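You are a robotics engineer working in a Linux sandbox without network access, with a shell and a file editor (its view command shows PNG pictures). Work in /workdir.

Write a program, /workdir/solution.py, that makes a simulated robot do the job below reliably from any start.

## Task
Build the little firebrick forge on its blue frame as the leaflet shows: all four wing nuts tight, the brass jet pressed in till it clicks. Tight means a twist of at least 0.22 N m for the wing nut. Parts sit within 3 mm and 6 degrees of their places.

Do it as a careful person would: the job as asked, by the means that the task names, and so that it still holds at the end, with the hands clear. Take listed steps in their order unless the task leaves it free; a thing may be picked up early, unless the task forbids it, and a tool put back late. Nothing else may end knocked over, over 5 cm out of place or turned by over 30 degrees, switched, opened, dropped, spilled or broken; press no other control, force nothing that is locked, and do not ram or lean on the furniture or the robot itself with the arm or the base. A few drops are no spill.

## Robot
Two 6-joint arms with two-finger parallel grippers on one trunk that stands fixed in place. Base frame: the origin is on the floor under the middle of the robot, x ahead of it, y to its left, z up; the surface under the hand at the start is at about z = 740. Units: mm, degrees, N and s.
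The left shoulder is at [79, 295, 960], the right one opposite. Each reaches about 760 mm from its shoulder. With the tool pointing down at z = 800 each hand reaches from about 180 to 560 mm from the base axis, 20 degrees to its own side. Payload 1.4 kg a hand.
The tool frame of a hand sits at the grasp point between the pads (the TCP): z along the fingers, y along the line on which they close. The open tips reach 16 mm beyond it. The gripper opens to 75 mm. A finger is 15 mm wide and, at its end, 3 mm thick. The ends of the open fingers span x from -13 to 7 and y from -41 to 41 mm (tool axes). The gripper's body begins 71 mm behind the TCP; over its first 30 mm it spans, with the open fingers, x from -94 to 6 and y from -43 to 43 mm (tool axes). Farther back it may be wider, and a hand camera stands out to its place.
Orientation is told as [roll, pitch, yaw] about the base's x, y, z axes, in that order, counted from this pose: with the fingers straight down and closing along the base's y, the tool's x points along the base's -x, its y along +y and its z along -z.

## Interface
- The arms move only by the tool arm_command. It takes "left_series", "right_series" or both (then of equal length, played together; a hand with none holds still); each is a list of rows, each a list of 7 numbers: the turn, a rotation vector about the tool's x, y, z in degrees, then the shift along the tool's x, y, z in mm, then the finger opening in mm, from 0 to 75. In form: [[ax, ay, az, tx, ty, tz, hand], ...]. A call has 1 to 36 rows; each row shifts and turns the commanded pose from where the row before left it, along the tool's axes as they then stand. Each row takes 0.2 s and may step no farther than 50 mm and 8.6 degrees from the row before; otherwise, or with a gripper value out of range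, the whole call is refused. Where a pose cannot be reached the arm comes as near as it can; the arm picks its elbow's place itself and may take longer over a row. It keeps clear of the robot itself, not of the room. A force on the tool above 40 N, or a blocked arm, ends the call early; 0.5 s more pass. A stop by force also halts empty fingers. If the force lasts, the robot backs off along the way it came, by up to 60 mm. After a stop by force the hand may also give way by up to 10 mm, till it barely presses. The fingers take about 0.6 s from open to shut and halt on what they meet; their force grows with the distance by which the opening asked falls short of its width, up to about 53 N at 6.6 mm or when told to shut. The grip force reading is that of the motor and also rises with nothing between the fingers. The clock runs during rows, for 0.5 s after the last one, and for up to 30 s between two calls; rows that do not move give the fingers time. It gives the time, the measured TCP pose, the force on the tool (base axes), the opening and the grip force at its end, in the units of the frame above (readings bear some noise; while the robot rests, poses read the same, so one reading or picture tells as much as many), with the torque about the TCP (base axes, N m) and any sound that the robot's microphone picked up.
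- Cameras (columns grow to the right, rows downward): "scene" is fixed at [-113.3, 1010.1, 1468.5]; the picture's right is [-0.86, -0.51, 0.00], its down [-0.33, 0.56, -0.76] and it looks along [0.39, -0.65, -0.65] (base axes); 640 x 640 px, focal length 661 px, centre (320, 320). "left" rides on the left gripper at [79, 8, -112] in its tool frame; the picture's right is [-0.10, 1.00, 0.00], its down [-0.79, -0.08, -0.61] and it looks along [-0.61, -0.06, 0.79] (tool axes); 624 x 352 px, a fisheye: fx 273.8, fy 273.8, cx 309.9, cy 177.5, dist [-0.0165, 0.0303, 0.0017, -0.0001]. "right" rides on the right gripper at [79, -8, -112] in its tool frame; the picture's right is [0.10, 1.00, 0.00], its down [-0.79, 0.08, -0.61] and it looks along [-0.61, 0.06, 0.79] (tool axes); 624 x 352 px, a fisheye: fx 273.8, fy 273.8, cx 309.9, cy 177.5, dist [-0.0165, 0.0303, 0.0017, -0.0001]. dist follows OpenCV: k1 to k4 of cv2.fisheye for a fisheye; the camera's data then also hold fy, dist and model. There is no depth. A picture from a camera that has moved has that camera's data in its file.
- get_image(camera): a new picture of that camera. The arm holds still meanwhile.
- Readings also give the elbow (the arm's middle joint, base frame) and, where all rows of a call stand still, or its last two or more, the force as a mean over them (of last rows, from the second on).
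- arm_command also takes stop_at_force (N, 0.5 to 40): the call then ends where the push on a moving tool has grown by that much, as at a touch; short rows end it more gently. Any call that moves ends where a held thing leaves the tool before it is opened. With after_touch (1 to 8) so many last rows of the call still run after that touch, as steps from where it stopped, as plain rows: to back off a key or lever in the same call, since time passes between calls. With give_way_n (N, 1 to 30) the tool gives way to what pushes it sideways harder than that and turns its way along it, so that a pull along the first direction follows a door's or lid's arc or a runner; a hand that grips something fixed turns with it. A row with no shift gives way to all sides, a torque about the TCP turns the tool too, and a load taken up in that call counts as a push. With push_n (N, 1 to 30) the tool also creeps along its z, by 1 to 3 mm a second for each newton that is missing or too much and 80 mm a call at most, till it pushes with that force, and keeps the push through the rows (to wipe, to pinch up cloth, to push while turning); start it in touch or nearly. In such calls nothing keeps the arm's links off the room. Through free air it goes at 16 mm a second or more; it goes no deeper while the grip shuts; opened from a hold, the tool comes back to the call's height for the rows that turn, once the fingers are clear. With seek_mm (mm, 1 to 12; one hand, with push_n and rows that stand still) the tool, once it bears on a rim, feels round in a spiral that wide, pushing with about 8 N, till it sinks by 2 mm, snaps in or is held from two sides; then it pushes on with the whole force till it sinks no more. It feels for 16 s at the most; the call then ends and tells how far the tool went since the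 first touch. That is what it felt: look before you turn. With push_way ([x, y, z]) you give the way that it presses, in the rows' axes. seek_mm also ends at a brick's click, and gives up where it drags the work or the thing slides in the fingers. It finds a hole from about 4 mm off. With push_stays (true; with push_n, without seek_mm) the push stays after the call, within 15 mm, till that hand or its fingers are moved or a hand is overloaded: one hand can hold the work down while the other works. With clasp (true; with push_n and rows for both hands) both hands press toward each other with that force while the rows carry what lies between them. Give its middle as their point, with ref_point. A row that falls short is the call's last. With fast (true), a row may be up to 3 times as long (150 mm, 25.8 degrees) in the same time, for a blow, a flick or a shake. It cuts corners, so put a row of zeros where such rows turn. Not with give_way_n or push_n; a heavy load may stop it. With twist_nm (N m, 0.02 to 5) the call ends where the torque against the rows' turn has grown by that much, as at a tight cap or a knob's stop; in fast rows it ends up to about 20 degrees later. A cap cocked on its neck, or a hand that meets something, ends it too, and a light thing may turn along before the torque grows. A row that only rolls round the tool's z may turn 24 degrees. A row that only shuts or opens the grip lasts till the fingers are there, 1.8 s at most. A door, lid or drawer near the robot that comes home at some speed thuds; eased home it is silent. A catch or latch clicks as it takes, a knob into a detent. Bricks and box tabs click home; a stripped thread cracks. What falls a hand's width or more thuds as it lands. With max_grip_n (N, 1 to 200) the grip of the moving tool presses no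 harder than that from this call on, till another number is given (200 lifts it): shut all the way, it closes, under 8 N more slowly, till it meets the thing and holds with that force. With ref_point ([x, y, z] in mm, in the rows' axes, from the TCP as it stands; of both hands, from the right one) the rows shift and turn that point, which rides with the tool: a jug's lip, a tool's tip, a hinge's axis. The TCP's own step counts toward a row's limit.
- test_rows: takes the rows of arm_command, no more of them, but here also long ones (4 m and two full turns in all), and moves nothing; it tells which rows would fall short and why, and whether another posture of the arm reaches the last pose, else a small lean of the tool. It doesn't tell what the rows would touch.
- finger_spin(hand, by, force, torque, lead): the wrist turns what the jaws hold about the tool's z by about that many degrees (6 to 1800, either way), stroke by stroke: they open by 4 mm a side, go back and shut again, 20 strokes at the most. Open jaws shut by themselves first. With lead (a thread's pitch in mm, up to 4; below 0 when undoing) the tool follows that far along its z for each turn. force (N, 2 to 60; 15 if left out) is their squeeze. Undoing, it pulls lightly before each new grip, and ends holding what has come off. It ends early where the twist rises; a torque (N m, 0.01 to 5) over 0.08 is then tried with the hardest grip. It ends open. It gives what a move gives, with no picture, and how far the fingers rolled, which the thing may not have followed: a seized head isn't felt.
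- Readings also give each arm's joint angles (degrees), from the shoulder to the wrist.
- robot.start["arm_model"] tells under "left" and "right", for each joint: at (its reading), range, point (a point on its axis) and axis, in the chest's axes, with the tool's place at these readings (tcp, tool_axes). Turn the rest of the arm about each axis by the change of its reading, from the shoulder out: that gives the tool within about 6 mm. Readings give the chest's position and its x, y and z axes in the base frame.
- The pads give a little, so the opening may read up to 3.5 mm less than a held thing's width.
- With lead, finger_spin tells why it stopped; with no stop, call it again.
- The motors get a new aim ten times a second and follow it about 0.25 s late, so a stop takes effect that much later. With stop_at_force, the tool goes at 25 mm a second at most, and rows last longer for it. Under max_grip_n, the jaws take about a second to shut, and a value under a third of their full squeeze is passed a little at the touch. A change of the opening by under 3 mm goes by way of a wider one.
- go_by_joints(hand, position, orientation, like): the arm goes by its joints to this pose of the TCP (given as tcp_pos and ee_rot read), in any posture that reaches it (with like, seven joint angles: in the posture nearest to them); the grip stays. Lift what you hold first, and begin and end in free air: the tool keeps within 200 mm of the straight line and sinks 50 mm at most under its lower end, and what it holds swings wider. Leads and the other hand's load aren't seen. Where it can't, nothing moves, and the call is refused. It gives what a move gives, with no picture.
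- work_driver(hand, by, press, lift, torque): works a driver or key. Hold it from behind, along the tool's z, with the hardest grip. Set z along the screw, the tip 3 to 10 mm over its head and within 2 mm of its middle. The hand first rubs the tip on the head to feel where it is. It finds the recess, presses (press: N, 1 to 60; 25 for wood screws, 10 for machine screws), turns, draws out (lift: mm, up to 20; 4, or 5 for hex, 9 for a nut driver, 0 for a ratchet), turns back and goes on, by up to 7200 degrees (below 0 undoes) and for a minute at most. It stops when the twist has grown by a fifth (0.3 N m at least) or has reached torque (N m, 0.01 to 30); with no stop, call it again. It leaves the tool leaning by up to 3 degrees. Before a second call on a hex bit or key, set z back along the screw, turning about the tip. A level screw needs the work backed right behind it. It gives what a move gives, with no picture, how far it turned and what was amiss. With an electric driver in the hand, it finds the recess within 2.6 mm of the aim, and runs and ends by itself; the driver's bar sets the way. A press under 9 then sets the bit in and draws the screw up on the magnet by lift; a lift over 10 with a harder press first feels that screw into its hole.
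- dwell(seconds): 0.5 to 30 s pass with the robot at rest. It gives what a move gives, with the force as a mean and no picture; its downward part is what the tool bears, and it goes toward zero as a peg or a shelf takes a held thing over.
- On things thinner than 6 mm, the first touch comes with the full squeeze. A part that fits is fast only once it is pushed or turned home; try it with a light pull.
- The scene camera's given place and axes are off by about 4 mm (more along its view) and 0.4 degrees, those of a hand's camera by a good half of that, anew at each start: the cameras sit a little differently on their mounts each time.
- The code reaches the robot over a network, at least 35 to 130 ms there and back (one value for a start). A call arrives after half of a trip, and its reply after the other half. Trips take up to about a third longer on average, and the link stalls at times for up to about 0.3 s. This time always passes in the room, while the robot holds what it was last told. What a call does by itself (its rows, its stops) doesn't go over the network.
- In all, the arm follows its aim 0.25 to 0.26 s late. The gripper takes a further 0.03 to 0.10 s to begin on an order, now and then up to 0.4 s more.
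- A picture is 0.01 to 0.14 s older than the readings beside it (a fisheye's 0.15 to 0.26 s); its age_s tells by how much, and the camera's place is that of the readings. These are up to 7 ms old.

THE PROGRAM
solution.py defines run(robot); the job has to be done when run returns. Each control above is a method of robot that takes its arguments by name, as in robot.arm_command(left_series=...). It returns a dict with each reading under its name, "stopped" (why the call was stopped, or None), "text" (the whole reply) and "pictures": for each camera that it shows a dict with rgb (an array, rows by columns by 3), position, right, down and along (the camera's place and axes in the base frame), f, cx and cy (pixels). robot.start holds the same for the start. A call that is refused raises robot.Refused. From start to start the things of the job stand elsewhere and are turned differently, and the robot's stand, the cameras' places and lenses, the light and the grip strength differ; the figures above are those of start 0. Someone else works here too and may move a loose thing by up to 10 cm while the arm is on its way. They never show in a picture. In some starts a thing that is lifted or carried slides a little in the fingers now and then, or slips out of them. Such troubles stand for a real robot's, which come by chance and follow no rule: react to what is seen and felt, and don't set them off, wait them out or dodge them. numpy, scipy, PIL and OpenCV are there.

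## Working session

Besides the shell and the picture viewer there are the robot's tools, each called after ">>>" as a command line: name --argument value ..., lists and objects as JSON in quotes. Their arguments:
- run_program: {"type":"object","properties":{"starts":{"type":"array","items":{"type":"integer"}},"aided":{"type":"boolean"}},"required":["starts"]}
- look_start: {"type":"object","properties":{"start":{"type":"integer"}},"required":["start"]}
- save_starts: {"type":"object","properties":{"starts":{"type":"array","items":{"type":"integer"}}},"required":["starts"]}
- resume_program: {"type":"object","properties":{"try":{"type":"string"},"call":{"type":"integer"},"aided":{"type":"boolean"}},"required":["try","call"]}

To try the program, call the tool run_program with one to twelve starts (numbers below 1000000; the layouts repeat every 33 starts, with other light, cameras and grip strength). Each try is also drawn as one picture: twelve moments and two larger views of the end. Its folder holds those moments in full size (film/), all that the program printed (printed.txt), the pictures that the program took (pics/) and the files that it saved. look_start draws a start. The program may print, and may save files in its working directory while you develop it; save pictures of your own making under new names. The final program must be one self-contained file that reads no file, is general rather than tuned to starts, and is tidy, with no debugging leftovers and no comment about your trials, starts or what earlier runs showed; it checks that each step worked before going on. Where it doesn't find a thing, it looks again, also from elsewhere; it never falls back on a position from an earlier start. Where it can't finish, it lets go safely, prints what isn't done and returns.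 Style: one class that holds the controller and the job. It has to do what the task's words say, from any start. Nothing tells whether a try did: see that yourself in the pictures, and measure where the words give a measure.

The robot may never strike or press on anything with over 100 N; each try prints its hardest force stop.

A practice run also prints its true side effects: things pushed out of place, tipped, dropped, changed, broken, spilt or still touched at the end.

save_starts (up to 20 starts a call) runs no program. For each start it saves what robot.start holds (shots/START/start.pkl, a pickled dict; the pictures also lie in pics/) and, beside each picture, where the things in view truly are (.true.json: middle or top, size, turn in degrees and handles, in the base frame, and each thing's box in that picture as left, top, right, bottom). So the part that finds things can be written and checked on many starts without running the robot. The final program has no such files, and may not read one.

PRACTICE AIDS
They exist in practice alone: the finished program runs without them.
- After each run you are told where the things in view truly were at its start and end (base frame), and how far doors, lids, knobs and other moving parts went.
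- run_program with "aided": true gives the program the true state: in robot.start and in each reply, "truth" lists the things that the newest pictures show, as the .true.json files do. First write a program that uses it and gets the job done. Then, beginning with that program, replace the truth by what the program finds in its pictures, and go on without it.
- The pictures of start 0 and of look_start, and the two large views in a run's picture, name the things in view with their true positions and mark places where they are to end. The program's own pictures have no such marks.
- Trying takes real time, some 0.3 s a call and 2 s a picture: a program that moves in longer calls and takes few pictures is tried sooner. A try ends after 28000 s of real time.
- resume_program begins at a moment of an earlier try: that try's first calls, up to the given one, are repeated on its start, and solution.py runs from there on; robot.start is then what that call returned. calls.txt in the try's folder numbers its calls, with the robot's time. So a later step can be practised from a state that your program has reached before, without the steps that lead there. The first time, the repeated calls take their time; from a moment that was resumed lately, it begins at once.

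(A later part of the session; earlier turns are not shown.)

```bash
cd /workdir && cat src/i_handle.py src/j_job.py dev/harness.py dev/x_a.py dev/mk.py dev/lib.py tmp/mont.py
```

```text
    # ------------------------------------------------------------ picking up and putting down

    def check_grip(self, arm):
        thing = arm.held
        if arm.opening < HOLDS[thing.kind].width - 5:
            arm.held, arm.burden = None, 0.
            self.attach(thing, None)
            thing.misses = 9
            raise Setback(f'the {thing.kind} is not in the hand')

    def pick(self, arm, thing, tool, opening):
        """Takes a thing, with the hand at the tool pose, and lifts it."""
        hold = HOLDS[thing.kind]
        grasp = inverse(self.where(thing)) @ tool
        self.trace('PICK', thing.kind, arm.hand, tool[:3, 3], 'tilt %.0f' % (180 - lean(tool)), apply(grasp, FINGERTIP), self.posture(arm, tool)[0])
        arm.grip = arm.opening = min(opening, 75)
        self.reach(arm, shift(z=hold.rise) @ tool)
        if not self.observe(arm, thing) or norm((self.where(thing) @ grasp - tool)[:3, 3]) > 10:
            thing.misses += 2
            raise Setback(f'the {thing.kind} is not where it was')
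        self.settle(arm, shift(z=hold.rise - 4) @ self.where(thing) @ grasp, 2.5, height=6, twist=3)
        self.glide(arm, shift(z=1) @ self.where(thing) @ grasp)
        if SHAPES[thing.kind].radius < 50 or thing.kind == 'bar':
            self.observe(arm, thing, SHOVE / 9)
        self.settle(arm, self.where(thing) @ grasp, 1.2)
        self.grip(arm, 0)
        self.attach(thing, arm)
        self.square_up(thing)
        arm.held = thing
        self.trace('  grip', arm.opening)
        self.check_grip(arm)
        self.glide(arm, shift(z=hold.rise) @ arm.tool)
        self.inspect(arm, SLIP / 4)

    def square_up(self, thing):
        """Allows for the closing fingers having centred a thing and turned it their way."""
        pose, pad = thing.pose, shift(*FINGERTIP)
        spin = np.cross(pose[:3, 2], pose[:3, 2] * (1, 0, 1))
        if thing.kind != 'nut' and SHAPES[thing.kind].period:
            spin = np.arcsin(np.cross(pose[:3, 1], EY)) * np.sign(pose[1, 1])
        pose = pad @ motion(np.r_[0, 0, 0, spin]) @ inverse(pad) @ pose
        thing.pose = shift(y=-apply(pose, SHAPES[thing.kind].centre)[1]) @ pose

    def inspect(self, arm, doubt=SLIP / 16):
        """Checks that the hand still holds its thing, and sees how."""
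        self.check_grip(arm)
        before = arm.held.pose
        seen = self.observe(arm, arm.held, doubt)
        d = step_between(before, arm.held.pose)
        self.trace('  inhand', d[:3], d[3:] / DEG)
        return seen

    def aligned(self, thing, target):
        """The target pose, turned as the thing's symmetry allows to be nearest to the thing."""
        yaw = heading(inverse(target) @ self.where(thing))
        if thing.kind == 'nut' or not SHAPES[thing.kind].period:
            return target @ turn('z', yaw)
        return target @ turn('z', yaw - wrap(yaw, 180))

    def misfit(self, thing, target):
        """How far a thing is off the target, in mm and degrees, in the target's axes."""
        goal = self.aligned(thing, target)
        step = step_between(goal, self.where(thing)).reshape(2, 3) @ (inverse(target) @ goal)[:3, :3].T
        return step[0], step[1] / DEG

    def tool_for(self, arm, target, up=0.):
        return shift(z=up) @ self.aligned(arm.held, target) @ inverse(arm.held.pose)

    def bring(self, arm, target, rise):
        """Carries the held thing to that far above the target."""
        hold = HOLDS[arm.held.kind]
        headings = HOLDS['stud'].headings if arm.held.kind == 'nut' else hold.headings
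        tools = target @ headings @ inverse(arm.held.pose)
        merit = self.merits(arm, tools, rise, hold.width + 4, self.obstacles(arm, (), False), -1.5, -1)
        if merit.max() == -np.inf:
            raise Setback(f'the {arm.held.kind} sits badly in the hand')
        self.trace('BRING', target[:3, 3], merit.max(), self.posture(arm, tools[merit.argmax()])[0])
        self.reach(arm, shift(z=rise) @ tools[merit.argmax()])
        self.inspect(arm, SLIP / 4)

    def hover(self, arm, target, up, within, height=1.3):
        """Holds the thing that far above the target."""
        goal, form = self.tool_for(arm, target, up), SHAPES[arm.held.kind]
        if norm(step_between(arm.tool, goal) * (1, 1, 1, 100, 100, 100)) > 7:
            self.glide(arm, goal)
        self.settle(arm, goal, within, arm.held.pose[:3, 3], height, within / form.high[0] / DEG)

    def sink(self, arm, target, up, force):
        """Lowers the thing to that far above the target and presses it down."""
        rows = self.straight_rows(arm, self.tool_for(arm, target, up), 6.)
        foot = self.where(arm.held)[:3, 3]
        press = joint_torques(arm.base, arm.q, foot, -force * EZ) / STIFFNESS
        self.play({arm: [*rows, rows[-1] + press / 2, rows[-1] + press]})
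        self.check_grip(arm)
        off, spin = self.misfit(arm.held, target)
        self.trace('  sink', off, spin, self.reply[arm.hand + '_ft_force'])
        return off[2]

    def release(self, arm, slack, parent=None):
        """Lets the held thing go where it stands and draws the hand up."""
        thing, hold = arm.held, HOLDS[arm.held.kind]
        self.play({arm: [arm.q + arm.lag / 2, arm.q]})
        self.attach(thing, parent)
        arm.held = None
        self.grip(arm, arm.opening + slack)
        self.glide(arm, shift(z=hold.rise) @ arm.tool, 10.)
        return self.observe(arm, thing, spread(1.5, 1, 1.5, 1.5))

    def set_down(self, arm, spot):
        thing = arm.held
        self.bring(arm, spot, 25)
        self.hover(arm, spot, 4, 3, 2.5)
        self.sink(arm, spot, -.5, 1.5)
        self.release(arm, 14)
        self.level(thing, TABLE_Z)

    def level(self, thing, z):
        """Takes in that a thing stands flat at this height, unless it is seen not to."""
        pose = self.where(thing)
        if lean(pose) < 5 and abs(pose[2, 3] - z) < 3:
            step = step_between(pose, shift(*pose[:2, 3], z) @ turn('z', heading(pose)))
            information = np.diag([0, 0, 25, 1e5, 1e5, 0])
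            self.unsettle(thing, spread(.1, .3, .5, 0))
            self.learn(self.gain(thing), information, information @ step)

    def park(self, thing, takers=(), reserved=()):
        """Moves a thing to a free spot where one of the takers can get at it."""
        hold = HOLDS[thing.kind]
        reserved = [(FORGE, pose) for pose in (self.where(self.frame), *reserved)]
        for search, opening in ((self.pickups, hold.width + 14), (self.askew, 75)):
            found = {arm: search(arm, thing) for arm in self.arms}
            for arm in sorted(self.arms, key=lambda arm: -(found[arm][0] + hold.merits).max()):
                merit, tools = found[arm]
                if merit.max() == -np.inf:
                    continue
                arms = [arm] if arm in takers or not takers else self.arms
                for spot in itertools.islice(self.free_spots(thing, arms, reserved), 12):
                    total = merit + hold.merits + self.options(
                        arm, thing.kind, spot, hold.rise, 14, [thing], merit > -np.inf)[0]
                    if total.max() > -np.inf:
                        self.trace('PARK', thing.kind, spot[:2, 3], total.max())
                        self.pick(arm, thing, tools[total.argmax()], opening)
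                        return self.set_down(arm, spot)
        raise Setback(f'no way to move the {thing.kind}')

    def fetch(self, kind, target, rise):
        """Gets a loose part of this kind into a hand that can put it at the target."""
        hold = HOLDS[kind]
        ends = {arm: self.options(arm, kind, target, rise, 4)[0] + hold.merits for arm in self.arms}
        takers = [arm for arm in self.arms if ends[arm].max() > -np.inf]
        for _ in range(3):
            loose = [thing for thing in self.of_kind(kind) if thing not in self.built]
            if not takers or not loose:
                break
            plans = []
            for thing, arm in itertools.product(loose, takers):
                merit, tools = self.pickups(arm, thing, ends[arm] > -np.inf)
                merit += ends[arm]
                plans.append((merit.max(), arm, thing, tools[merit.argmax()]))
            merit, arm, thing, tool = max(plans, key=lambda plan: plan[0])
            self.trace('FETCH', kind, merit, [float('%.1f' % ends[arm].max()) for arm in self.arms])
            if merit > -np.inf:
                self.pick(arm, thing, tool, hold.width + 14)
                return arm
            self.park(min(loose, key=lambda thing: self.where(thing)[0, 3]), takers)
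        raise Setback(f'no way to bring a {kind} to its place')

    # ------------------------------------------------------------ the job

    def move_frame(self):
        """Carries the frame, by two opposite studs, to where both hands can build on it."""
        sweep, in_the_way = self.choose_site()
        self.trace('SITE', sweep[-1][:2, 3], heading(sweep[-1]), [t.kind for t in in_the_way])
        off, spin = self.misfit(self.frame, sweep[-1])
        if norm(off) < 15 and abs(spin[2]) < 12:
            return
        for thing in sorted(in_the_way, key=lambda thing: -SHAPES[thing.kind].high[2]):
            self.park(thing, reserved=sweep[::3])
        tools, rise = self.stud_holds(sweep[-1]), shift(z=HOLDS['stud'].rise)
        self.checkpoint('frame')
        for arm, go in zip(self.arms, (self.reach, lambda arm, goal: self.travel({arm: goal}))):
            arm.grip = arm.opening = 36
            go(arm, rise @ self.where(self.frame) @ tools[arm])
            if not self.observe(arm, self.frame, SHOVE / 9):
                raise Setback('the frame is not where it was')
        self.carry(tools, self.where(self.frame), 0)
        for arm in self.arms:
            self.settle(arm, self.where(self.frame) @ tools[arm], 1.5, height=3, twist=3)
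            arm.grip = 0
        self.play({arm: [arm.q + arm.lag] for arm in self.arms})
        self.trace('  grip', [arm.opening for arm in self.arms])
        goal = self.where(self.frame)
        if min(arm.opening for arm in self.arms) > 4:
            for goal, up, share in ((goal, 10, .5), (sweep[-1], 10, .5), (sweep[-1], -2, .4),
                                    (sweep[-1], 0, 0)):
                self.carry(tools, shift(z=up) @ goal, share)
        for arm in self.arms:
            arm.grip = 36
        self.play({arm: [arm.q] * 3 for arm in self.arms})
        self.carry(tools, rise @ goal, 0)
        self.put(self.frame, goal, spread(5, .05, .03, 3))
        if not all([self.observe(arm, self.frame, None) for arm in self.arms]):
            self.frame.misses = 9
            raise Setback('the frame did not get to its place')
        self.trace('  frame off', *self.misfit(self.frame, goal))

    def carry(self, tools, pose, share):
        """Moves both hands to their holds on the frame at this pose, bearing a share of it."""
        count = max(len(line(arm.tool, pose @ tools[arm], 12.)) for arm in self.arms) + 3
        for arm in self.arms:
            arm.burden = share * SHAPES['frame'].weight
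        self.play({arm: self.straight_rows(arm, pose @ tools[arm], 30., count) for arm in self.arms})
        self.trace('  carry', *[(arm.tool - pose @ tools[arm])[:3, 3] for arm in self.arms], [arm.opening for arm in self.arms])

    def target(self, place, gap=0.):
        return self.where(self.frame) @ shift(y=gap) @ place.pose

    def seat(self, arm, place):
        """Lowers the held part onto its place, trying anew while it catches on an edge."""
        for attempt in range(10):
            self.hover(arm, self.target(place, place.gap), place.depth + 4, 2.5, 2.5)
            self.inspect(arm)
            self.hover(arm, self.target(place, place.gap), place.depth + 2.5, .5)
            target = self.target(place, place.gap)
            height = self.sink(arm, target, max(place.depth - 5, -.5), 1.5)
            if place.depth and height < place.depth - 2:
                height = self.sink(arm, target, -1, 3)
            self.inspect(arm)
            off, spin = self.misfit(arm.held, self.target(place, place.gap))
            self.trace('  seated?', off, spin)
            if off[2] < 1.5 and norm(off[:2]) < 1 + attempt / 4 + bool(place.gap) and abs(spin[2]) < 1.5:
                return
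        raise Setback(f'the {place.kind} does not go into its place')

    def push_home(self, arm, thing, place):
        """Pushes a brick against its neighbour with the back of an opening finger."""
        side = np.sign(place.gap)
        hold = HOLDS['push']
        for _ in range(3):
            off, spin = self.misfit(thing, self.target(place))
            self.trace('  push?', off, spin)
            if side * off[1] < .9:
                return
            beside = self.target(place) @ shift(off[0], off[1] + side * 38)
            merit, tools = self.options(arm, 'push', beside, hold.rise, 0)
            merit += hold.merits + self.merits(arm, tools, 0, 2 * abs(off[1]) + 14,
                                               self.obstacles(arm, [thing], False))
            if merit.max() == -np.inf:
                raise Setback('no room to push the brick home')
            tool, arm.grip = tools[merit.argmax()], 0
            self.reach(arm, shift(z=hold.rise) @ tool)
            self.settle(arm, shift(z=hold.rise - 4) @ tool, 2, height=5)
            self.glide(arm, tool)
            self.settle(arm, tool, 2, height=2, twist=.7)
            self.observe(arm, thing, SHOVE / 9)
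            extra = 0
            for _ in range(3):
                edge = apply(inverse(arm.tool) @ self.target(place), np.array([0, side * 27.5, 32]))
                self.grip(arm, 2 * (abs(edge[1]) - np.interp(edge[2], *FINGER.T[[0, 4]]) + extra))
                thing.pose = shift(y=place.pose[1, 3] - thing.pose[1, 3]) @ thing.pose
                self.grip(arm, 0)
                self.observe(arm, thing, SHOVE / 4)
                off, spin = self.misfit(thing, self.target(place))
                self.trace('  pushed', off, spin)
                extra += side * off[1]
                if side * off[1] < .7:
                    break
            self.glide(arm, shift(z=hold.rise) @ arm.tool)

    def fit(self, place):
        rise = max(STUD_TOP + 9 - place.pose[2, 3], place.depth + 16)
        if place.kind == 'flat' and not place.pose[1, 3]:
            rise = 45
        elif place.kind in ('long', 'short'):
            rise = 35 if place.kind == 'long' else 66
        arm = self.fetch(place.kind, self.target(place, place.gap), rise)
        thing = arm.held
        self.bring(arm, self.target(place, place.gap), rise)
        self.checkpoint('held ' + place.kind)
        self.hover(arm, self.target(place, place.gap), rise - 3, 1., 4)
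        self.seat(arm, place)
        self.release(arm, 4.5, self.frame)
        self.level(thing, TABLE_Z + place.pose[2, 3])
        if place.gap:
            self.push_home(arm, thing, place)
        self.built.append(thing)
        self.trace('DONE', place.kind, *self.misfit(thing, self.target(place)))


# ================= development harness
import pickle, time, traceback, sys
np.set_printoptions(precision=1, suppress=True, linewidth=200)
class Wrap:
    def __init__(s, robot, n=0):
        s.r, s.n, s.start, s.Refused, s.t = robot, n, robot.start, robot.Refused, 0
        s.log = open('log.txt', 'w'); s.truth = {}
    def __getattr__(s, name):
        def call(**kw):
            s.n += 1
            r = getattr(s.r, name)(**kw)
            s.t = r.get('time', s.t)
            if r.get('truth'): s.truth = r['truth']
            extra = {k: v for k, v in r.items() if not k.startswith(('left', 'right', 'chest', 'time', 'text', 'truth', 'pictures', 'taken')) and v}
            if extra: print(f'[{s.n} {s.t:.0f}]', name, extra, file=s.log, flush=True)
            return r
        return call
class Pk(pickle.Pickler):
    def persistent_id(s, o):
        if o is Record: return 'R'
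        for k, f in enumerate(FORMS):
            if o is f: return k
class Un(pickle.Unpickler):
    def persistent_load(s, k): return Record if k == 'R' else FORMS[k]
FORMS = [PALM, CAMERA_ARM, *FINGERS.values(), *ARM_LINKS]
KIND = {'forge frame':'frame','flat firebrick':'flat','bored firebrick':'bored','long firebrick':'long','short firebrick':'short','clamp bar':'bar','burner nozzle':'nozzle','burner pipe':'pipe','air bell':'bell','wing nut':'nut','burner rest':'rest'}
class Dev(ForgeBuilder):
    def trace(s, *w):
        print(f'[{s.robot.n} {s.robot.t:.0f}]', *['%.2f' % x if isinstance(x, float) else x for x in w], file=s.robot.log, flush=True)
    def checkpoint(s, name):
        s.trace('CHECKPOINT', name)
        d = {k: v for k, v in s.__dict__.items() if k != 'robot'}
        if name != 'survey': d['views'] = []
        Pk(open(f'ck_{s.robot.n}.pkl', 'wb')).dump(d)
    def look(s, arm):
        v = ForgeBuilder.look(s, arm); v.n = s.robot.n
        return v
    def sight_all(s, view, *a, **k):
        r = ForgeBuilder.sight_all(s, view, *a, **k)
        s.place_view(view)
        with open('seen.pkl', 'ab') as f:
            pickle.dump((view.n, view.arm.hand, view.camera, view.arm.tool, view.arm.opening, [(t.kind, s.where(t)) for t in s.things], view.arm.q, view.arm.lag, view.arm.errors), f)
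        return r
def begin(robot, resume=None):
    if resume:
        import glob
        n = resume[1]; b = Dev.__new__(Dev); b.__dict__ = Un(open(f'/workdir/runs/{resume[0]}/ck_{n}.pkl', 'rb')).load(); b.robot = Wrap(robot, n)
        return b
    return Dev(Wrap(robot))
def run(robot):
    b=begin(robot); b.survey(); b.checkpoint('survey')
    try:
        b.move_frame()
        for p in PLACES[:11]:
            b.checkpoint(p.kind); b.fit(p)
        b.checkpoint('end')
    except Setback as e: print('setback',e,len(b.built))
# usage: mk.py script.py  -> solution.py = src + harness + script
import sys,glob
s=''.join(open(f).read() for f in sorted(glob.glob('/workdir/src/*.py')))+open('/workdir/dev/harness.py').read()+open(sys.argv[1]).read()
compile(s,'solution.py','exec'); open('/workdir/solution.py','w').write(s)
import pickle,sys,glob,os,time
os.environ['OPENBLAS_NUM_THREADS']='1'
sys.path.insert(0,'/workdir/tmp')
from mont import mont
_src=''.join(open(f).read() for f in sorted(glob.glob('/workdir/src/*.py')))
if not os.path.exists('/workdir/tmp/forge.py') or open('/workdir/tmp/forge.py').read()!=_src: open('/workdir/tmp/forge.py','w').write(_src)
from forge import *
np.set_printoptions(precision=2,suppress=True,linewidth=220)
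KIND={'forge frame':'frame','flat firebrick':'flat','bored firebrick':'bored','long firebrick':'long','short firebrick':'short','clamp bar':'bar','burner nozzle':'nozzle','burner pipe':'pipe','air bell':'bell','wing nut':'nut','burner rest':'rest'}
def truepose(t):
    k=KIND[t['name']]; return shift(*t['centre'][:2],t['foot_top_z'][0])@turn('z',t['yaw']+90*(k=='long'))
def overlay(b,view,scale=2,things=None,crop=None):
    im=cv2.resize(view.rgb[:,:,::-1],None,fx=scale,fy=scale,interpolation=cv2.INTER_CUBIC)
    back=inverse(view.camera)
    L=[(SHAPES[t.kind],back@b.where(t),b.blockers(view,t)) for t in (things or b.things)]+[(f,back@T,[]) for f,T,g in view.robot[1:3]]
    for form,M,o in L:
        try: e=visible_edges(view.lens,form,M,o)
        except Exception as ex: continue
        for p,c in zip(((e.pixels+.5)*scale-.5).round().astype(int),e.crowded): im[p[1]:p[1]+1+scale//5,p[0]:p[0]+1+scale//5]=(255,255,0) if c else (0,255,0)
    if crop is not None:
        u=project(view.lens,apply(back,np.array(crop[0],float))); r=int(crop[1]*scale)
        im=cv2.getRectSubPix(im,(2*r,2*r),tuple(float(x) for x in np.round(u*scale)+.5))
    return im[::-1,::-1].copy()
import sys, cv2, numpy as np
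def mont(files, out, cols=3, scale=1.0, labels=None):
    ims=[cv2.imread(f) if isinstance(f,str) else f for f in files]
    if scale!=1: ims=[cv2.resize(i,None,fx=scale,fy=scale,interpolation=cv2.INTER_AREA if scale<1 else cv2.INTER_CUBIC) for i in ims]
    h=max(i.shape[0] for i in ims); w=max(i.shape[1] for i in ims)
    rows=(len(ims)+cols-1)//cols
    M=np.zeros((rows*h,cols*w,3),np.uint8)
    for k,i in enumerate(ims):
        r,c=divmod(k,cols); M[r*h:r*h+i.shape[0],c*w:c*w+i.shape[1]]=i
        if labels: cv2.putText(M,str(labels[k]),(c*w+4,r*h+16),0,0.55,(0,255,255),2)
    cv2.imwrite(out,M)
if __name__=='__main__':
    mont(sys.argv[4:],sys.argv[1],int(sys.argv[2]),float(sys.argv[3]),labels=[f.split('/')[-1][:-4] if 'shots' not in f else f.split('/')[1] for f in sys.argv[4:]])
```

>>> run_program --starts '[9,18,4,2]' --aided true

```text
start 9: the program crashed; ended at 99 s after 62 calls; force stops 0; side effects: bf slab is still touched; picture: runs/016_start9/film.png
truly, at the start (base frame, mm): forge frame middle [451.0, 1.0, 822.0], turned -79.0 degrees; flat firebrick middle [291.0, 186.0, 756.0], turned -3.0 degrees; flat firebrick middle [490.0, 171.0, 756.0], turned -2.0 degrees; flat firebrick middle [301.0, 264.0, 756.0], turned 2.0 degrees; flat firebrick middle [504.0, 285.0, 756.0], turned 0.0 degrees; flat firebrick middle [300.0, 412.0, 756.0], turned 169.0 degrees; bored firebrick middle [476.0, 367.0, 756.0], turned 9.0 degrees; long firebrick middle [470.0, -145.0, 768.0], turned -91.0 degrees; clamp bar middle [233.0, -34.0, 745.0], turned -88.0 degrees; long firebrick middle [504.0, -231.0, 768.0], turned -87.0 degrees; clamp bar middle [298.0, 41.0, 745.0], turned -86.0 degrees; short firebrick middle [653.0, -301.0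, 768.0], turned -179.0 degrees; burner nozzle middle [264.0, -398.0, 763.0], turned -7.0 degrees; burner pipe middle [324.0, -298.0, 796.0], turned -111.0 degrees; air bell middle [468.0, -413.0, 765.0], turned 94.0 degrees; wing nut middle [308.0, -142.0, 749.0], turned 107.0 degrees
truly, at the end (base frame, mm): forge frame middle [415.0, 2.0, 822.0], turned -90.0 degrees; flat firebrick middle [291.0, 186.0, 756.0], turned -3.0 degrees; flat firebrick middle [490.0, 171.0, 756.0], turned -2.0 degrees; flat firebrick middle [301.0, 264.0, 756.0], turned 2.0 degrees; flat firebrick middle [478.0, 0.0, 795.0], turned -90.0 degrees; flat firebrick middle [300.0, 412.0, 756.0], turned 169.0 degrees; bored firebrick middle [476.0, 367.0, 756.0], turned 9.0 degrees; long firebrick middle [470.0, -145.0, 768.0], turned -91.0 degrees; clamp bar middle [233.0, -34.0, 745.0], turned -88.0 degrees; long firebrick middle [504.0, -231.0, 768.0], turned -87.0 degrees; clamp bar middle [298.0, 41.0, 745.0], turned -86.0 degrees; short firebrick middle [653.0, -301.0, 768.0], turned -179.0 degrees; burner nozzle middle [264.0, -398.0, 763.0], turned -7.0 degrees; burner pipe middle [324.0, -298.0, 796.0], turned -111.0 degrees; air bell middle [468.0, -413.0, 765.0], turned 94.0 degrees; wing nut middle [308.0, -142.0, 749.0], turned 107.0 degrees
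Traceback (most recent call last):
  File "solution.py", line 1837, in run
    b.checkpoint(p.kind); b.fit(p)
                          ~~~~~^^^
  File "solution.py", line 1774, in fit
    self.seat(arm, place)
    ~~~~~~~~~^^^^^^^^^^^^
  File "solution.py", line 1716, in seat
    self.hover(arm, self.target(place, place.gap), place.depth + 2.5, .5)
    ~~~~~~~~~~^^^^^^^^^^^^^^^^^^^^^^^^^^^^^^^^^^^^^^^^^^^^^^^^^^^^^^^^^^^
  File "solution.py", line 1578, in hover
    self.glide(arm, goal)
    ~~~~~~~~~~^^^^^^^^^^^
  File "solution.py", line 1331, in glide
    return self.play({arm: self.straight_rows(arm, goal, pace)})
           ~~~~~~~~~^^^^^^^^^^^^^^^^^^^^^^^^^^^^^^^^^^^^^^^^^^^^
  File "solution.py", line 1282, in play
    reply = self.robot.arm_command(**series, **options)
  File "solution.py", line 1793, in call
    r = getattr(s.r, name)(**kw)
Refused: row 1 steps farther than a row can; nothing moved

start 18: the program ran to its end; ended at 56 s after 29 calls; force stops 0; side effects: none; picture: runs/016_start18/film.png
truly, at the start (base frame, mm): forge frame middle [434.0, -9.0, 822.0], turned -93.0 degrees; flat firebrick middle [279.0, 140.0, 756.0], turned -2.0 degrees; flat firebrick middle [465.0, 143.0, 756.0], turned 3.0 degrees; flat firebrick middle [310.0, 241.0, 756.0], turned -17.0 degrees; flat firebrick middle [539.0, 255.0, 756.0], turned 1.0 degrees; flat firebrick middle [343.0, 409.0, 756.0], turned 38.0 degrees; bored firebrick middle [541.0, 412.0, 756.0], turned -130.0 degrees; long firebrick middle [608.0, -40.0, 768.0], turned 160.0 degrees; clamp bar middle [244.0, -27.0, 745.0], turned -94.0 degrees; long firebrick middle [275.0, -237.0, 768.0], turned -83.0 degrees; clamp bar middle [302.0, -63.0, 745.0], turned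 -87.0 degrees; short firebrick middle [573.0, -189.0, 768.0], turned -150.0 degrees; burner nozzle middle [568.0, -348.0, 763.0], turned 160.0 degrees; burner pipe middle [323.0, -322.0, 796.0], turned -75.0 degrees; air bell middle [426.0, -366.0, 765.0], turned -103.0 degrees; wing nut middle [457.0, -233.0, 749.0], turned 66.0 degrees
truly, at the end (base frame, mm): forge frame middle [434.0, -9.0, 822.0], turned -93.0 degrees; flat firebrick middle [279.0, 140.0, 756.0], turned -2.0 degrees; flat firebrick middle [465.0, 143.0, 756.0], turned 3.0 degrees; flat firebrick middle [347.0, 241.0, 756.0], turned -28.0 degrees; flat firebrick middle [539.0, 255.0, 756.0], turned 1.0 degrees; flat firebrick middle [343.0, 409.0, 756.0], turned 38.0 degrees; bored firebrick middle [541.0, 412.0, 756.0], turned -130.0 degrees; long firebrick middle [608.0, -40.0, 768.0], turned 160.0 degrees; clamp bar middle [244.0, -27.0, 745.0], turned -94.0 degrees; long firebrick middle [275.0, -237.0, 768.0], turned -83.0 degrees; clamp bar middle [302.0, -63.0, 745.0], turned -87.0 degrees; short firebrick middle [573.0, -189.0, 768.0], turned -150.0 degrees; burner nozzle middle [568.0, -348.0, 763.0], turned 160.0 degrees; burner pipe middle [323.0, -322.0, 796.0], turned -75.0 degrees; air bell middle [426.0, -366.0, 765.0], turned -103.0 degrees; wing nut middle [457.0, -233.0, 749.0], turned 66.0 degrees
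setback the arm was stopped on its way 0

start 4: the program crashed; ended at 87 s after 47 calls; force stops 0; side effects: bf frame is still touched; picture: runs/016_start4/film.png
truly, at the start (base frame, mm): forge frame middle [494.0, -2.0, 822.0], turned -1.0 degrees; flat firebrick middle [327.0, 167.0, 756.0], turned 3.0 degrees; flat firebrick middle [507.0, 149.0, 756.0], turned 0.0 degrees; flat firebrick middle [363.0, 288.0, 756.0], turned 23.0 degrees; flat firebrick middle [581.0, 283.0, 756.0], turned -6.0 degrees; flat firebrick middle [399.0, 487.0, 756.0], turned -16.0 degrees; bored firebrick middle [554.0, 451.0, 756.0], turned -67.0 degrees; long firebrick middle [514.0, -163.0, 768.0], turned -103.0 degrees; clamp bar middle [273.0, 20.0, 745.0], turned -85.0 degrees; long firebrick middle [449.0, -304.0, 768.0], turned 180.0 degrees; clamp bar middle [333.0, 14.0, 745.0], turned 93.0 degrees; short firebrick middle [610.0, -454.0, 768.0], turned 101.0 degrees; burner nozzle middle [667.0, -98.0, 763.0], turned -112.0 degrees; burner pipe middle [375.0, -182.0, 796.0], turned -73.0 degrees; air bell middle [664.0, -217.0, 765.0], turned 135.0 degrees; wing nut middle [608.0, -302.0, 749.0], turned -160.0 degrees
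truly, at the end (base frame, mm): forge frame middle [494.0, -2.0, 822.0], turned -1.0 degrees; flat firebrick middle [327.0, 167.0, 756.0], turned 3.0 degrees; flat firebrick middle [507.0, 149.0, 756.0], turned 0.0 degrees; flat firebrick middle [363.0, 288.0, 756.0], turned 23.0 degrees; flat firebrick middle [581.0, 283.0, 756.0], turned -6.0 degrees; flat firebrick middle [399.0, 487.0, 756.0], turned -16.0 degrees; bored firebrick middle [554.0, 451.0, 756.0], turned -67.0 degrees; long firebrick middle [514.0, -163.0, 768.0], turned -103.0 degrees; clamp bar middle [273.0, 20.0, 745.0], turned -85.0 degrees; long firebrick middle [449.0, -304.0, 768.0], turned 180.0 degrees; clamp bar middle [375.0, 376.0, 745.0], turned -180.0 degrees; burner nozzle middle [667.0, -98.0, 763.0], turned -112.0 degrees; burner pipe middle [375.0, -182.0, 796.0], turned -73.0 degrees; air bell middle [664.0, -217.0, 765.0], turned 135.0 degrees; wing nut middle [608.0, -302.0, 749.0], turned -160.0 degrees; wing nut middle [354.0, -320.0, 749.0], turned 173.0 degrees
Traceback (most recent call last):
  File "solution.py", line 1835, in run
    b.move_frame()
    ~~~~~~~~~~~~^^
  File "solution.py", line 1689, in move_frame
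    self.carry(tools, shift(z=up) @ goal, share)
    ~~~~~~~~~~^^^^^^^^^^^^^^^^^^^^^^^^^^^^^^^^^^
  File "solution.py", line 1705, in carry
    self.play({arm: self.straight_rows(arm, pose @ tools[arm], 30., count) for arm in self.arms})
    ~~~~~~~~~^^^^^^^^^^^^^^^^^^^^^^^^^^^^^^^^^^^^^^^^^^^^^^^^^^^^^^^^^^^^^^^^^^^^^^^^^^^^^^^^^^^^
  File "solution.py", line 1282, in play
    reply = self.robot.arm_command(**series, **options)
  File "solution.py", line 1793, in call
    r = getattr(s.r, name)(**kw)
Refused: row 1 steps farther than a row can; nothing moved

start 2: the program crashed; ended at 91 s after 47 calls; force stops 0; side effects: bf frame is still touched; picture: runs/016_start2/film.png
truly, at the start (base frame, mm): forge frame middle [476.0, 150.0, 822.0], turned -94.0 degrees; flat firebrick middle [274.0, 367.0, 756.0], turned -4.0 degrees; flat firebrick middle [456.0, 337.0, 756.0], turned 23.0 degrees; flat firebrick middle [275.0, 471.0, 756.0], turned -8.0 degrees; flat firebrick middle [479.0, 455.0, 756.0], turned 1.0 degrees; flat firebrick middle [284.0, 622.0, 756.0], turned -101.0 degrees; bored firebrick middle [501.0, 633.0, 756.0], turned 22.0 degrees; long firebrick middle [445.0, -24.0, 768.0], turned -97.0 degrees; clamp bar middle [230.0, 148.0, 745.0], turned 77.0 degrees; long firebrick middle [599.0, -112.0, 768.0], turned -105.0 degrees; clamp bar middle [320.0, 187.0, 745.0], turned -101.0 degrees; short firebrick middle [340.0, -253.0, 768.0], turned 40.0 degrees; burner nozzle middle [280.0, -62.0, 763.0], turned 123.0 degrees; burner pipe middle [425.0, -168.0, 796.0], turned -87.0 degrees; air bell middle [434.0, -258.0, 765.0], turned 85.0 degrees; wing nut middle [353.0, -104.0, 749.0], turned -94.0 degrees
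truly, at the end (base frame, mm): forge frame middle [476.0, 150.0, 822.0], turned -94.0 degrees; flat firebrick middle [274.0, 367.0, 756.0], turned -4.0 degrees; flat firebrick middle [456.0, 337.0, 756.0], turned 23.0 degrees; flat firebrick middle [275.0, 471.0, 756.0], turned -8.0 degrees; flat firebrick middle [479.0, 455.0, 756.0], turned 1.0 degrees; flat firebrick middle [284.0, 622.0, 756.0], turned -101.0 degrees; bored firebrick middle [501.0, 633.0, 756.0], turned 22.0 degrees; long firebrick middle [455.0, 526.0, 768.0], turned -90.0 degrees; clamp bar middle [230.0, 148.0, 745.0], turned 77.0 degrees; long firebrick middle [599.0, -112.0, 768.0], turned -105.0 degrees; clamp bar middle [320.0, 187.0, 745.0], turned -101.0 degrees; short firebrick middle [340.0, -253.0, 768.0], turned 40.0 degrees; burner pipe middle [425.0, -168.0, 796.0], turned -87.0 degrees; air bell middle [434.0, -258.0, 765.0], turned 85.0 degrees; wing nut middle [353.0, -104.0, 749.0], turned -94.0 degrees; wing nut middle [238.0, -226.0, 749.0], turned -123.0 degrees
Traceback (most recent call last):
  File "solution.py", line 1835, in run
    b.move_frame()
    ~~~~~~~~~~~~^^
  File "solution.py", line 1689, in move_frame
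    self.carry(tools, shift(z=up) @ goal, share)
    ~~~~~~~~~~^^^^^^^^^^^^^^^^^^^^^^^^^^^^^^^^^^
  File "solution.py", line 1705, in carry
    self.play({arm: self.straight_rows(arm, pose @ tools[arm], 30., count) for arm in self.arms})
    ~~~~~~~~~^^^^^^^^^^^^^^^^^^^^^^^^^^^^^^^^^^^^^^^^^^^^^^^^^^^^^^^^^^^^^^^^^^^^^^^^^^^^^^^^^^^^
  File "solution.py", line 1282, in play
    reply = self.robot.arm_command(**series, **options)
  File "solution.py", line 1793, in call
    r = getattr(s.r, name)(**kw)
Refused: row 1 steps farther than a row can; nothing moved
```

```bash
cd /workdir && for s in 9 18 4 2; do echo "== $s"; grep -v -e candidate -e confirm runs/016_start$s/log.txt | sed -n '/CHECKPOINT survey/,$p' | cut -c1-220; done
```

```text
== 9
[21 22] CHECKPOINT survey
[21 22] SITE [420.  -0.] -90.00 []
[21 22] CHECKPOINT frame
[24 50]   see frame 300 0.79 0.87
[26 53]   see frame 267 0.84 0.89
[27 56]   carry [1.7 0.2 0.1] [ 0.1 -0.1 -0.2] [35.9, 35.9]
[28 57]   settle 1 [-0.6 -0.8  1.3] -0.07
[28 57]   settle 0 [ 0.9 -0.2  1.8] -0.04
[29 58]   grip [7.4, 7.4]
[30 59]   carry [-2.   2.5 -4.8] [-1.9 -1.  -5.6] [7.4, 7.4]
[31 61]   carry [-2.5  2.8 -6.3] [-0.9  0.  -5.1] [7.4, 7.4]
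[32 63]   carry [-5.9  4.9  2.1] [-4.   0.8  2.2] [7.4, 7.4]
[33 64]   carry [-5.8  4.6 -1.1] [-4.6  1.3 -1.2] [7.4, 7.4]
[35 67]   carry [ 1.   0.9 -4.4] [-2.4  0.1 -2. ] [36.5, 36.5]
[36 67]   see frame 300 0.80 0.88
[37 67]   see frame 268 0.85 0.87
[37 67]   frame off [-2.2 -3.9  0. ] [-0.  -0.   0.3]
[37 67] CHECKPOINT flat
[37 67] FETCH flat 13.57 [1.0, 1.1]
[37 67] PICK flat left [527.8 286.7 778.4] tilt 37 [32.   0.  24.9] [ -3.2  35.2 114.8  -9.7   3.4   2.5]
[40 74]   see ~ frame 170 0.80 0.92 flat 184 0.90 1.00
[41 75]   settle 1 [-0.2  0.1  1.5] 0.25
[43 78]   settle 1 [-0.4 -0.4  0.5] -0.01
[44 79]   grip 54.50
[46 81]   see frame 163 0.51 0.74 ~ flat 172 0.85 0.94
[46 81]   inhand [-0.9 -0.   0.7] [ 0.1 -0.1  0.1]
[46 81] BRING [471.9   2.5 760. ] 3.37 [-33.6  49.5  79.7  25.  -28.9 -49.7]
[48 86]   see frame 42 0.78 0.83 flat 172 0.86 0.95
[48 86]   inhand [ 0. -0. -0.] [-0.   0.  -0.1]
[48 86] CHECKPOINT held flat
[50 88]   settle 1 [ 0.3  0.1 -0.2] -0.01
[60 99]   settle 8 [-4.   3.7 -6.4] 0.35
[61 99]   see frame 123 0.81 0.70 flat 155 0.83 0.98
[61 99]   inhand [ 0.2 -0.   0.5] [-0.2  0.9 -0. ]
== 18
[21 22] CHECKPOINT survey
[21 22] SITE [420. -10.] -90.00 []
[21 22] CHECKPOINT flat
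[21 22] FETCH flat 11.47 [-1.1, 0.0]
[21 22] PICK flat left [332.3 232.9 778.4] tilt 37 [-32.   -0.   24.9] [-12.6   7.7 161.  -26.6  -2.9  -0.9]
[24 49]   see frame 190 0.88 0.90 ~ flat 180 0.90 0.94
[24 49]   settle 0 [ 0.4 -1.9 -0.4] -0.53
[25 51]   settle 0 [0.4 0.8 0.2] 0.11
[26 52]   grip 54.60
[28 54]   see frame 209 0.88 0.90 flat 170 0.83 0.93
[28 54]   inhand [ 0.4 -0.5  0.8] [-1.2 -0.1 -0.1]
[28 54] BRING [489.9 -15.9 760.1] 0.12 [-32.2  57.4  64.4  37.4 -32.9 -52.2]
[29 56] arm_command {'stopped': 'stopped in row 10 (left hand): the held thing left the tool; the commanded pose is now the measured one', 'stopped in row 10 (left hand)': 'the held thing left the tool; the commanded pos
[29 56] stop stopped in row 10 (left hand): the held thing left the tool; the commanded pose is now the measured one
== 4
[21 22] CHECKPOINT survey
[21 22] SITE [400.  -0.] -0.00 ['bar']
[21 22] PARK bar [378. 380.] 11.34
[21 22] PICK bar left [330.1  18.4 759.8] tilt 16 [ 0.  -0.   3.7] [-44.3  40.7 103.8  26.9 -11.6 -39.8]
[24 52]   see frame 309 0.83 0.88 bar 212 0.87 0.96
[25 53]   settle 1 [-1.4 -0.1 -0.6] 0.24
[27 54]   see frame 281 0.84 0.89 bar 223 0.87 0.93
[27 54]   settle 0 [-0.4 -0.2 -0.5] -0.03
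[28 56]   grip 24.80
[30 57]   see frame 310 0.84 0.87 bar 185 0.91 0.95
[30 57]   inhand [ 1.  -0.1  1.3] [-0.1 -0.5 -0. ]
[30 57] BRING [378. 380. 740.] 4.55 [ 14.1  29.5 125.   12.7  -4.2 -11.8]
[32 64]   see frame 305 0.87 0.90 bar 186 0.87 0.97
[32 64]   inhand [-1.1  0.1 -1.3] [-0.1  0.7  0.1]
[34 67]   settle 1 [2.6 1.2 2.7] -0.07
[35 69]   sink [-2.1 -1.2  0.4] [-0.2  0.5 -0. ] [-2.3, -0.3, 2.6]
[39 73]   see frame 299 0.87 0.91 bar 220 0.88 0.98
[39 73] CHECKPOINT frame
[41 79]   see frame 326 0.85 0.90
[43 82]   see frame 320 0.80 0.81
[44 85]   carry [ 2.   1.4 -0.4] [ 0.7 -1.   2.5] [35.7, 36.0]
[45 86]   settle 1 [-0.9 -0.4  2. ] -0.29
[45 86]   settle 0 [ 0.2 -1.5 -0.7] 0.20
[46 86]   grip [7.1, 7.1]
== 2
[21 22] CHECKPOINT survey
[21 22] SITE [430.  40.] -90.00 ['long']
[21 22] PARK long [455. 530.] 24.87
[21 22] PICK long left [436.7 -23.8 792.6] tilt 19 [ 0.  -0.  36.8] [-41.3  55.1  67.7  42.8  10.3  33.6]
[24 57]   see frame 301 0.77 0.83 long 198 0.86 0.92
[25 58]   settle 1 [-0.5 -0.3 -0.5] 0.19
[29 61]   settle 3 [0.1 0.7 1.7] -0.07
[30 63]   grip 37.70
[32 65]   see frame 307 0.78 0.84 long 176 0.81 0.88
[32 65]   inhand [ 0.7 -0.2  0.9] [-0.2  0.3 -0.1]
[32 65] BRING [455. 530. 740.] 12.48 [ 30.5  45.2  87.3  32.9  -8.  -28.4]
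[34 72]   see frame 307 0.85 0.91 long 176 0.88 0.87
[34 72]   inhand [ 0.1 -0.   0.2] [-0.1  0.  -0. ]
[35 74]   settle 0 [1.8 1.4 0. ] 0.01
[36 75]   sink [-1.  -1.8  0.9] [-0.1  0.2 -0.1] [-0.8, -0.4, 1.8]
[40 79]   see frame 307 0.80 0.91 long 199 0.87 0.83
[40 79] CHECKPOINT frame
[42 84]   see frame 299 0.81 0.87
[44 88]   see frame 330 0.81 0.86
[45 90]   carry [ 0.5 -1.5 -0.8] [ 1.4 -0.2  1.9] [35.6, 35.9]
[45 90]   settle 0 [-0.5  1.4  0.8] -0.23
[45 90]   settle 0 [-1.5  0.2 -1.9] -0.06
[46 91]   grip [7.3, 7.3]
```

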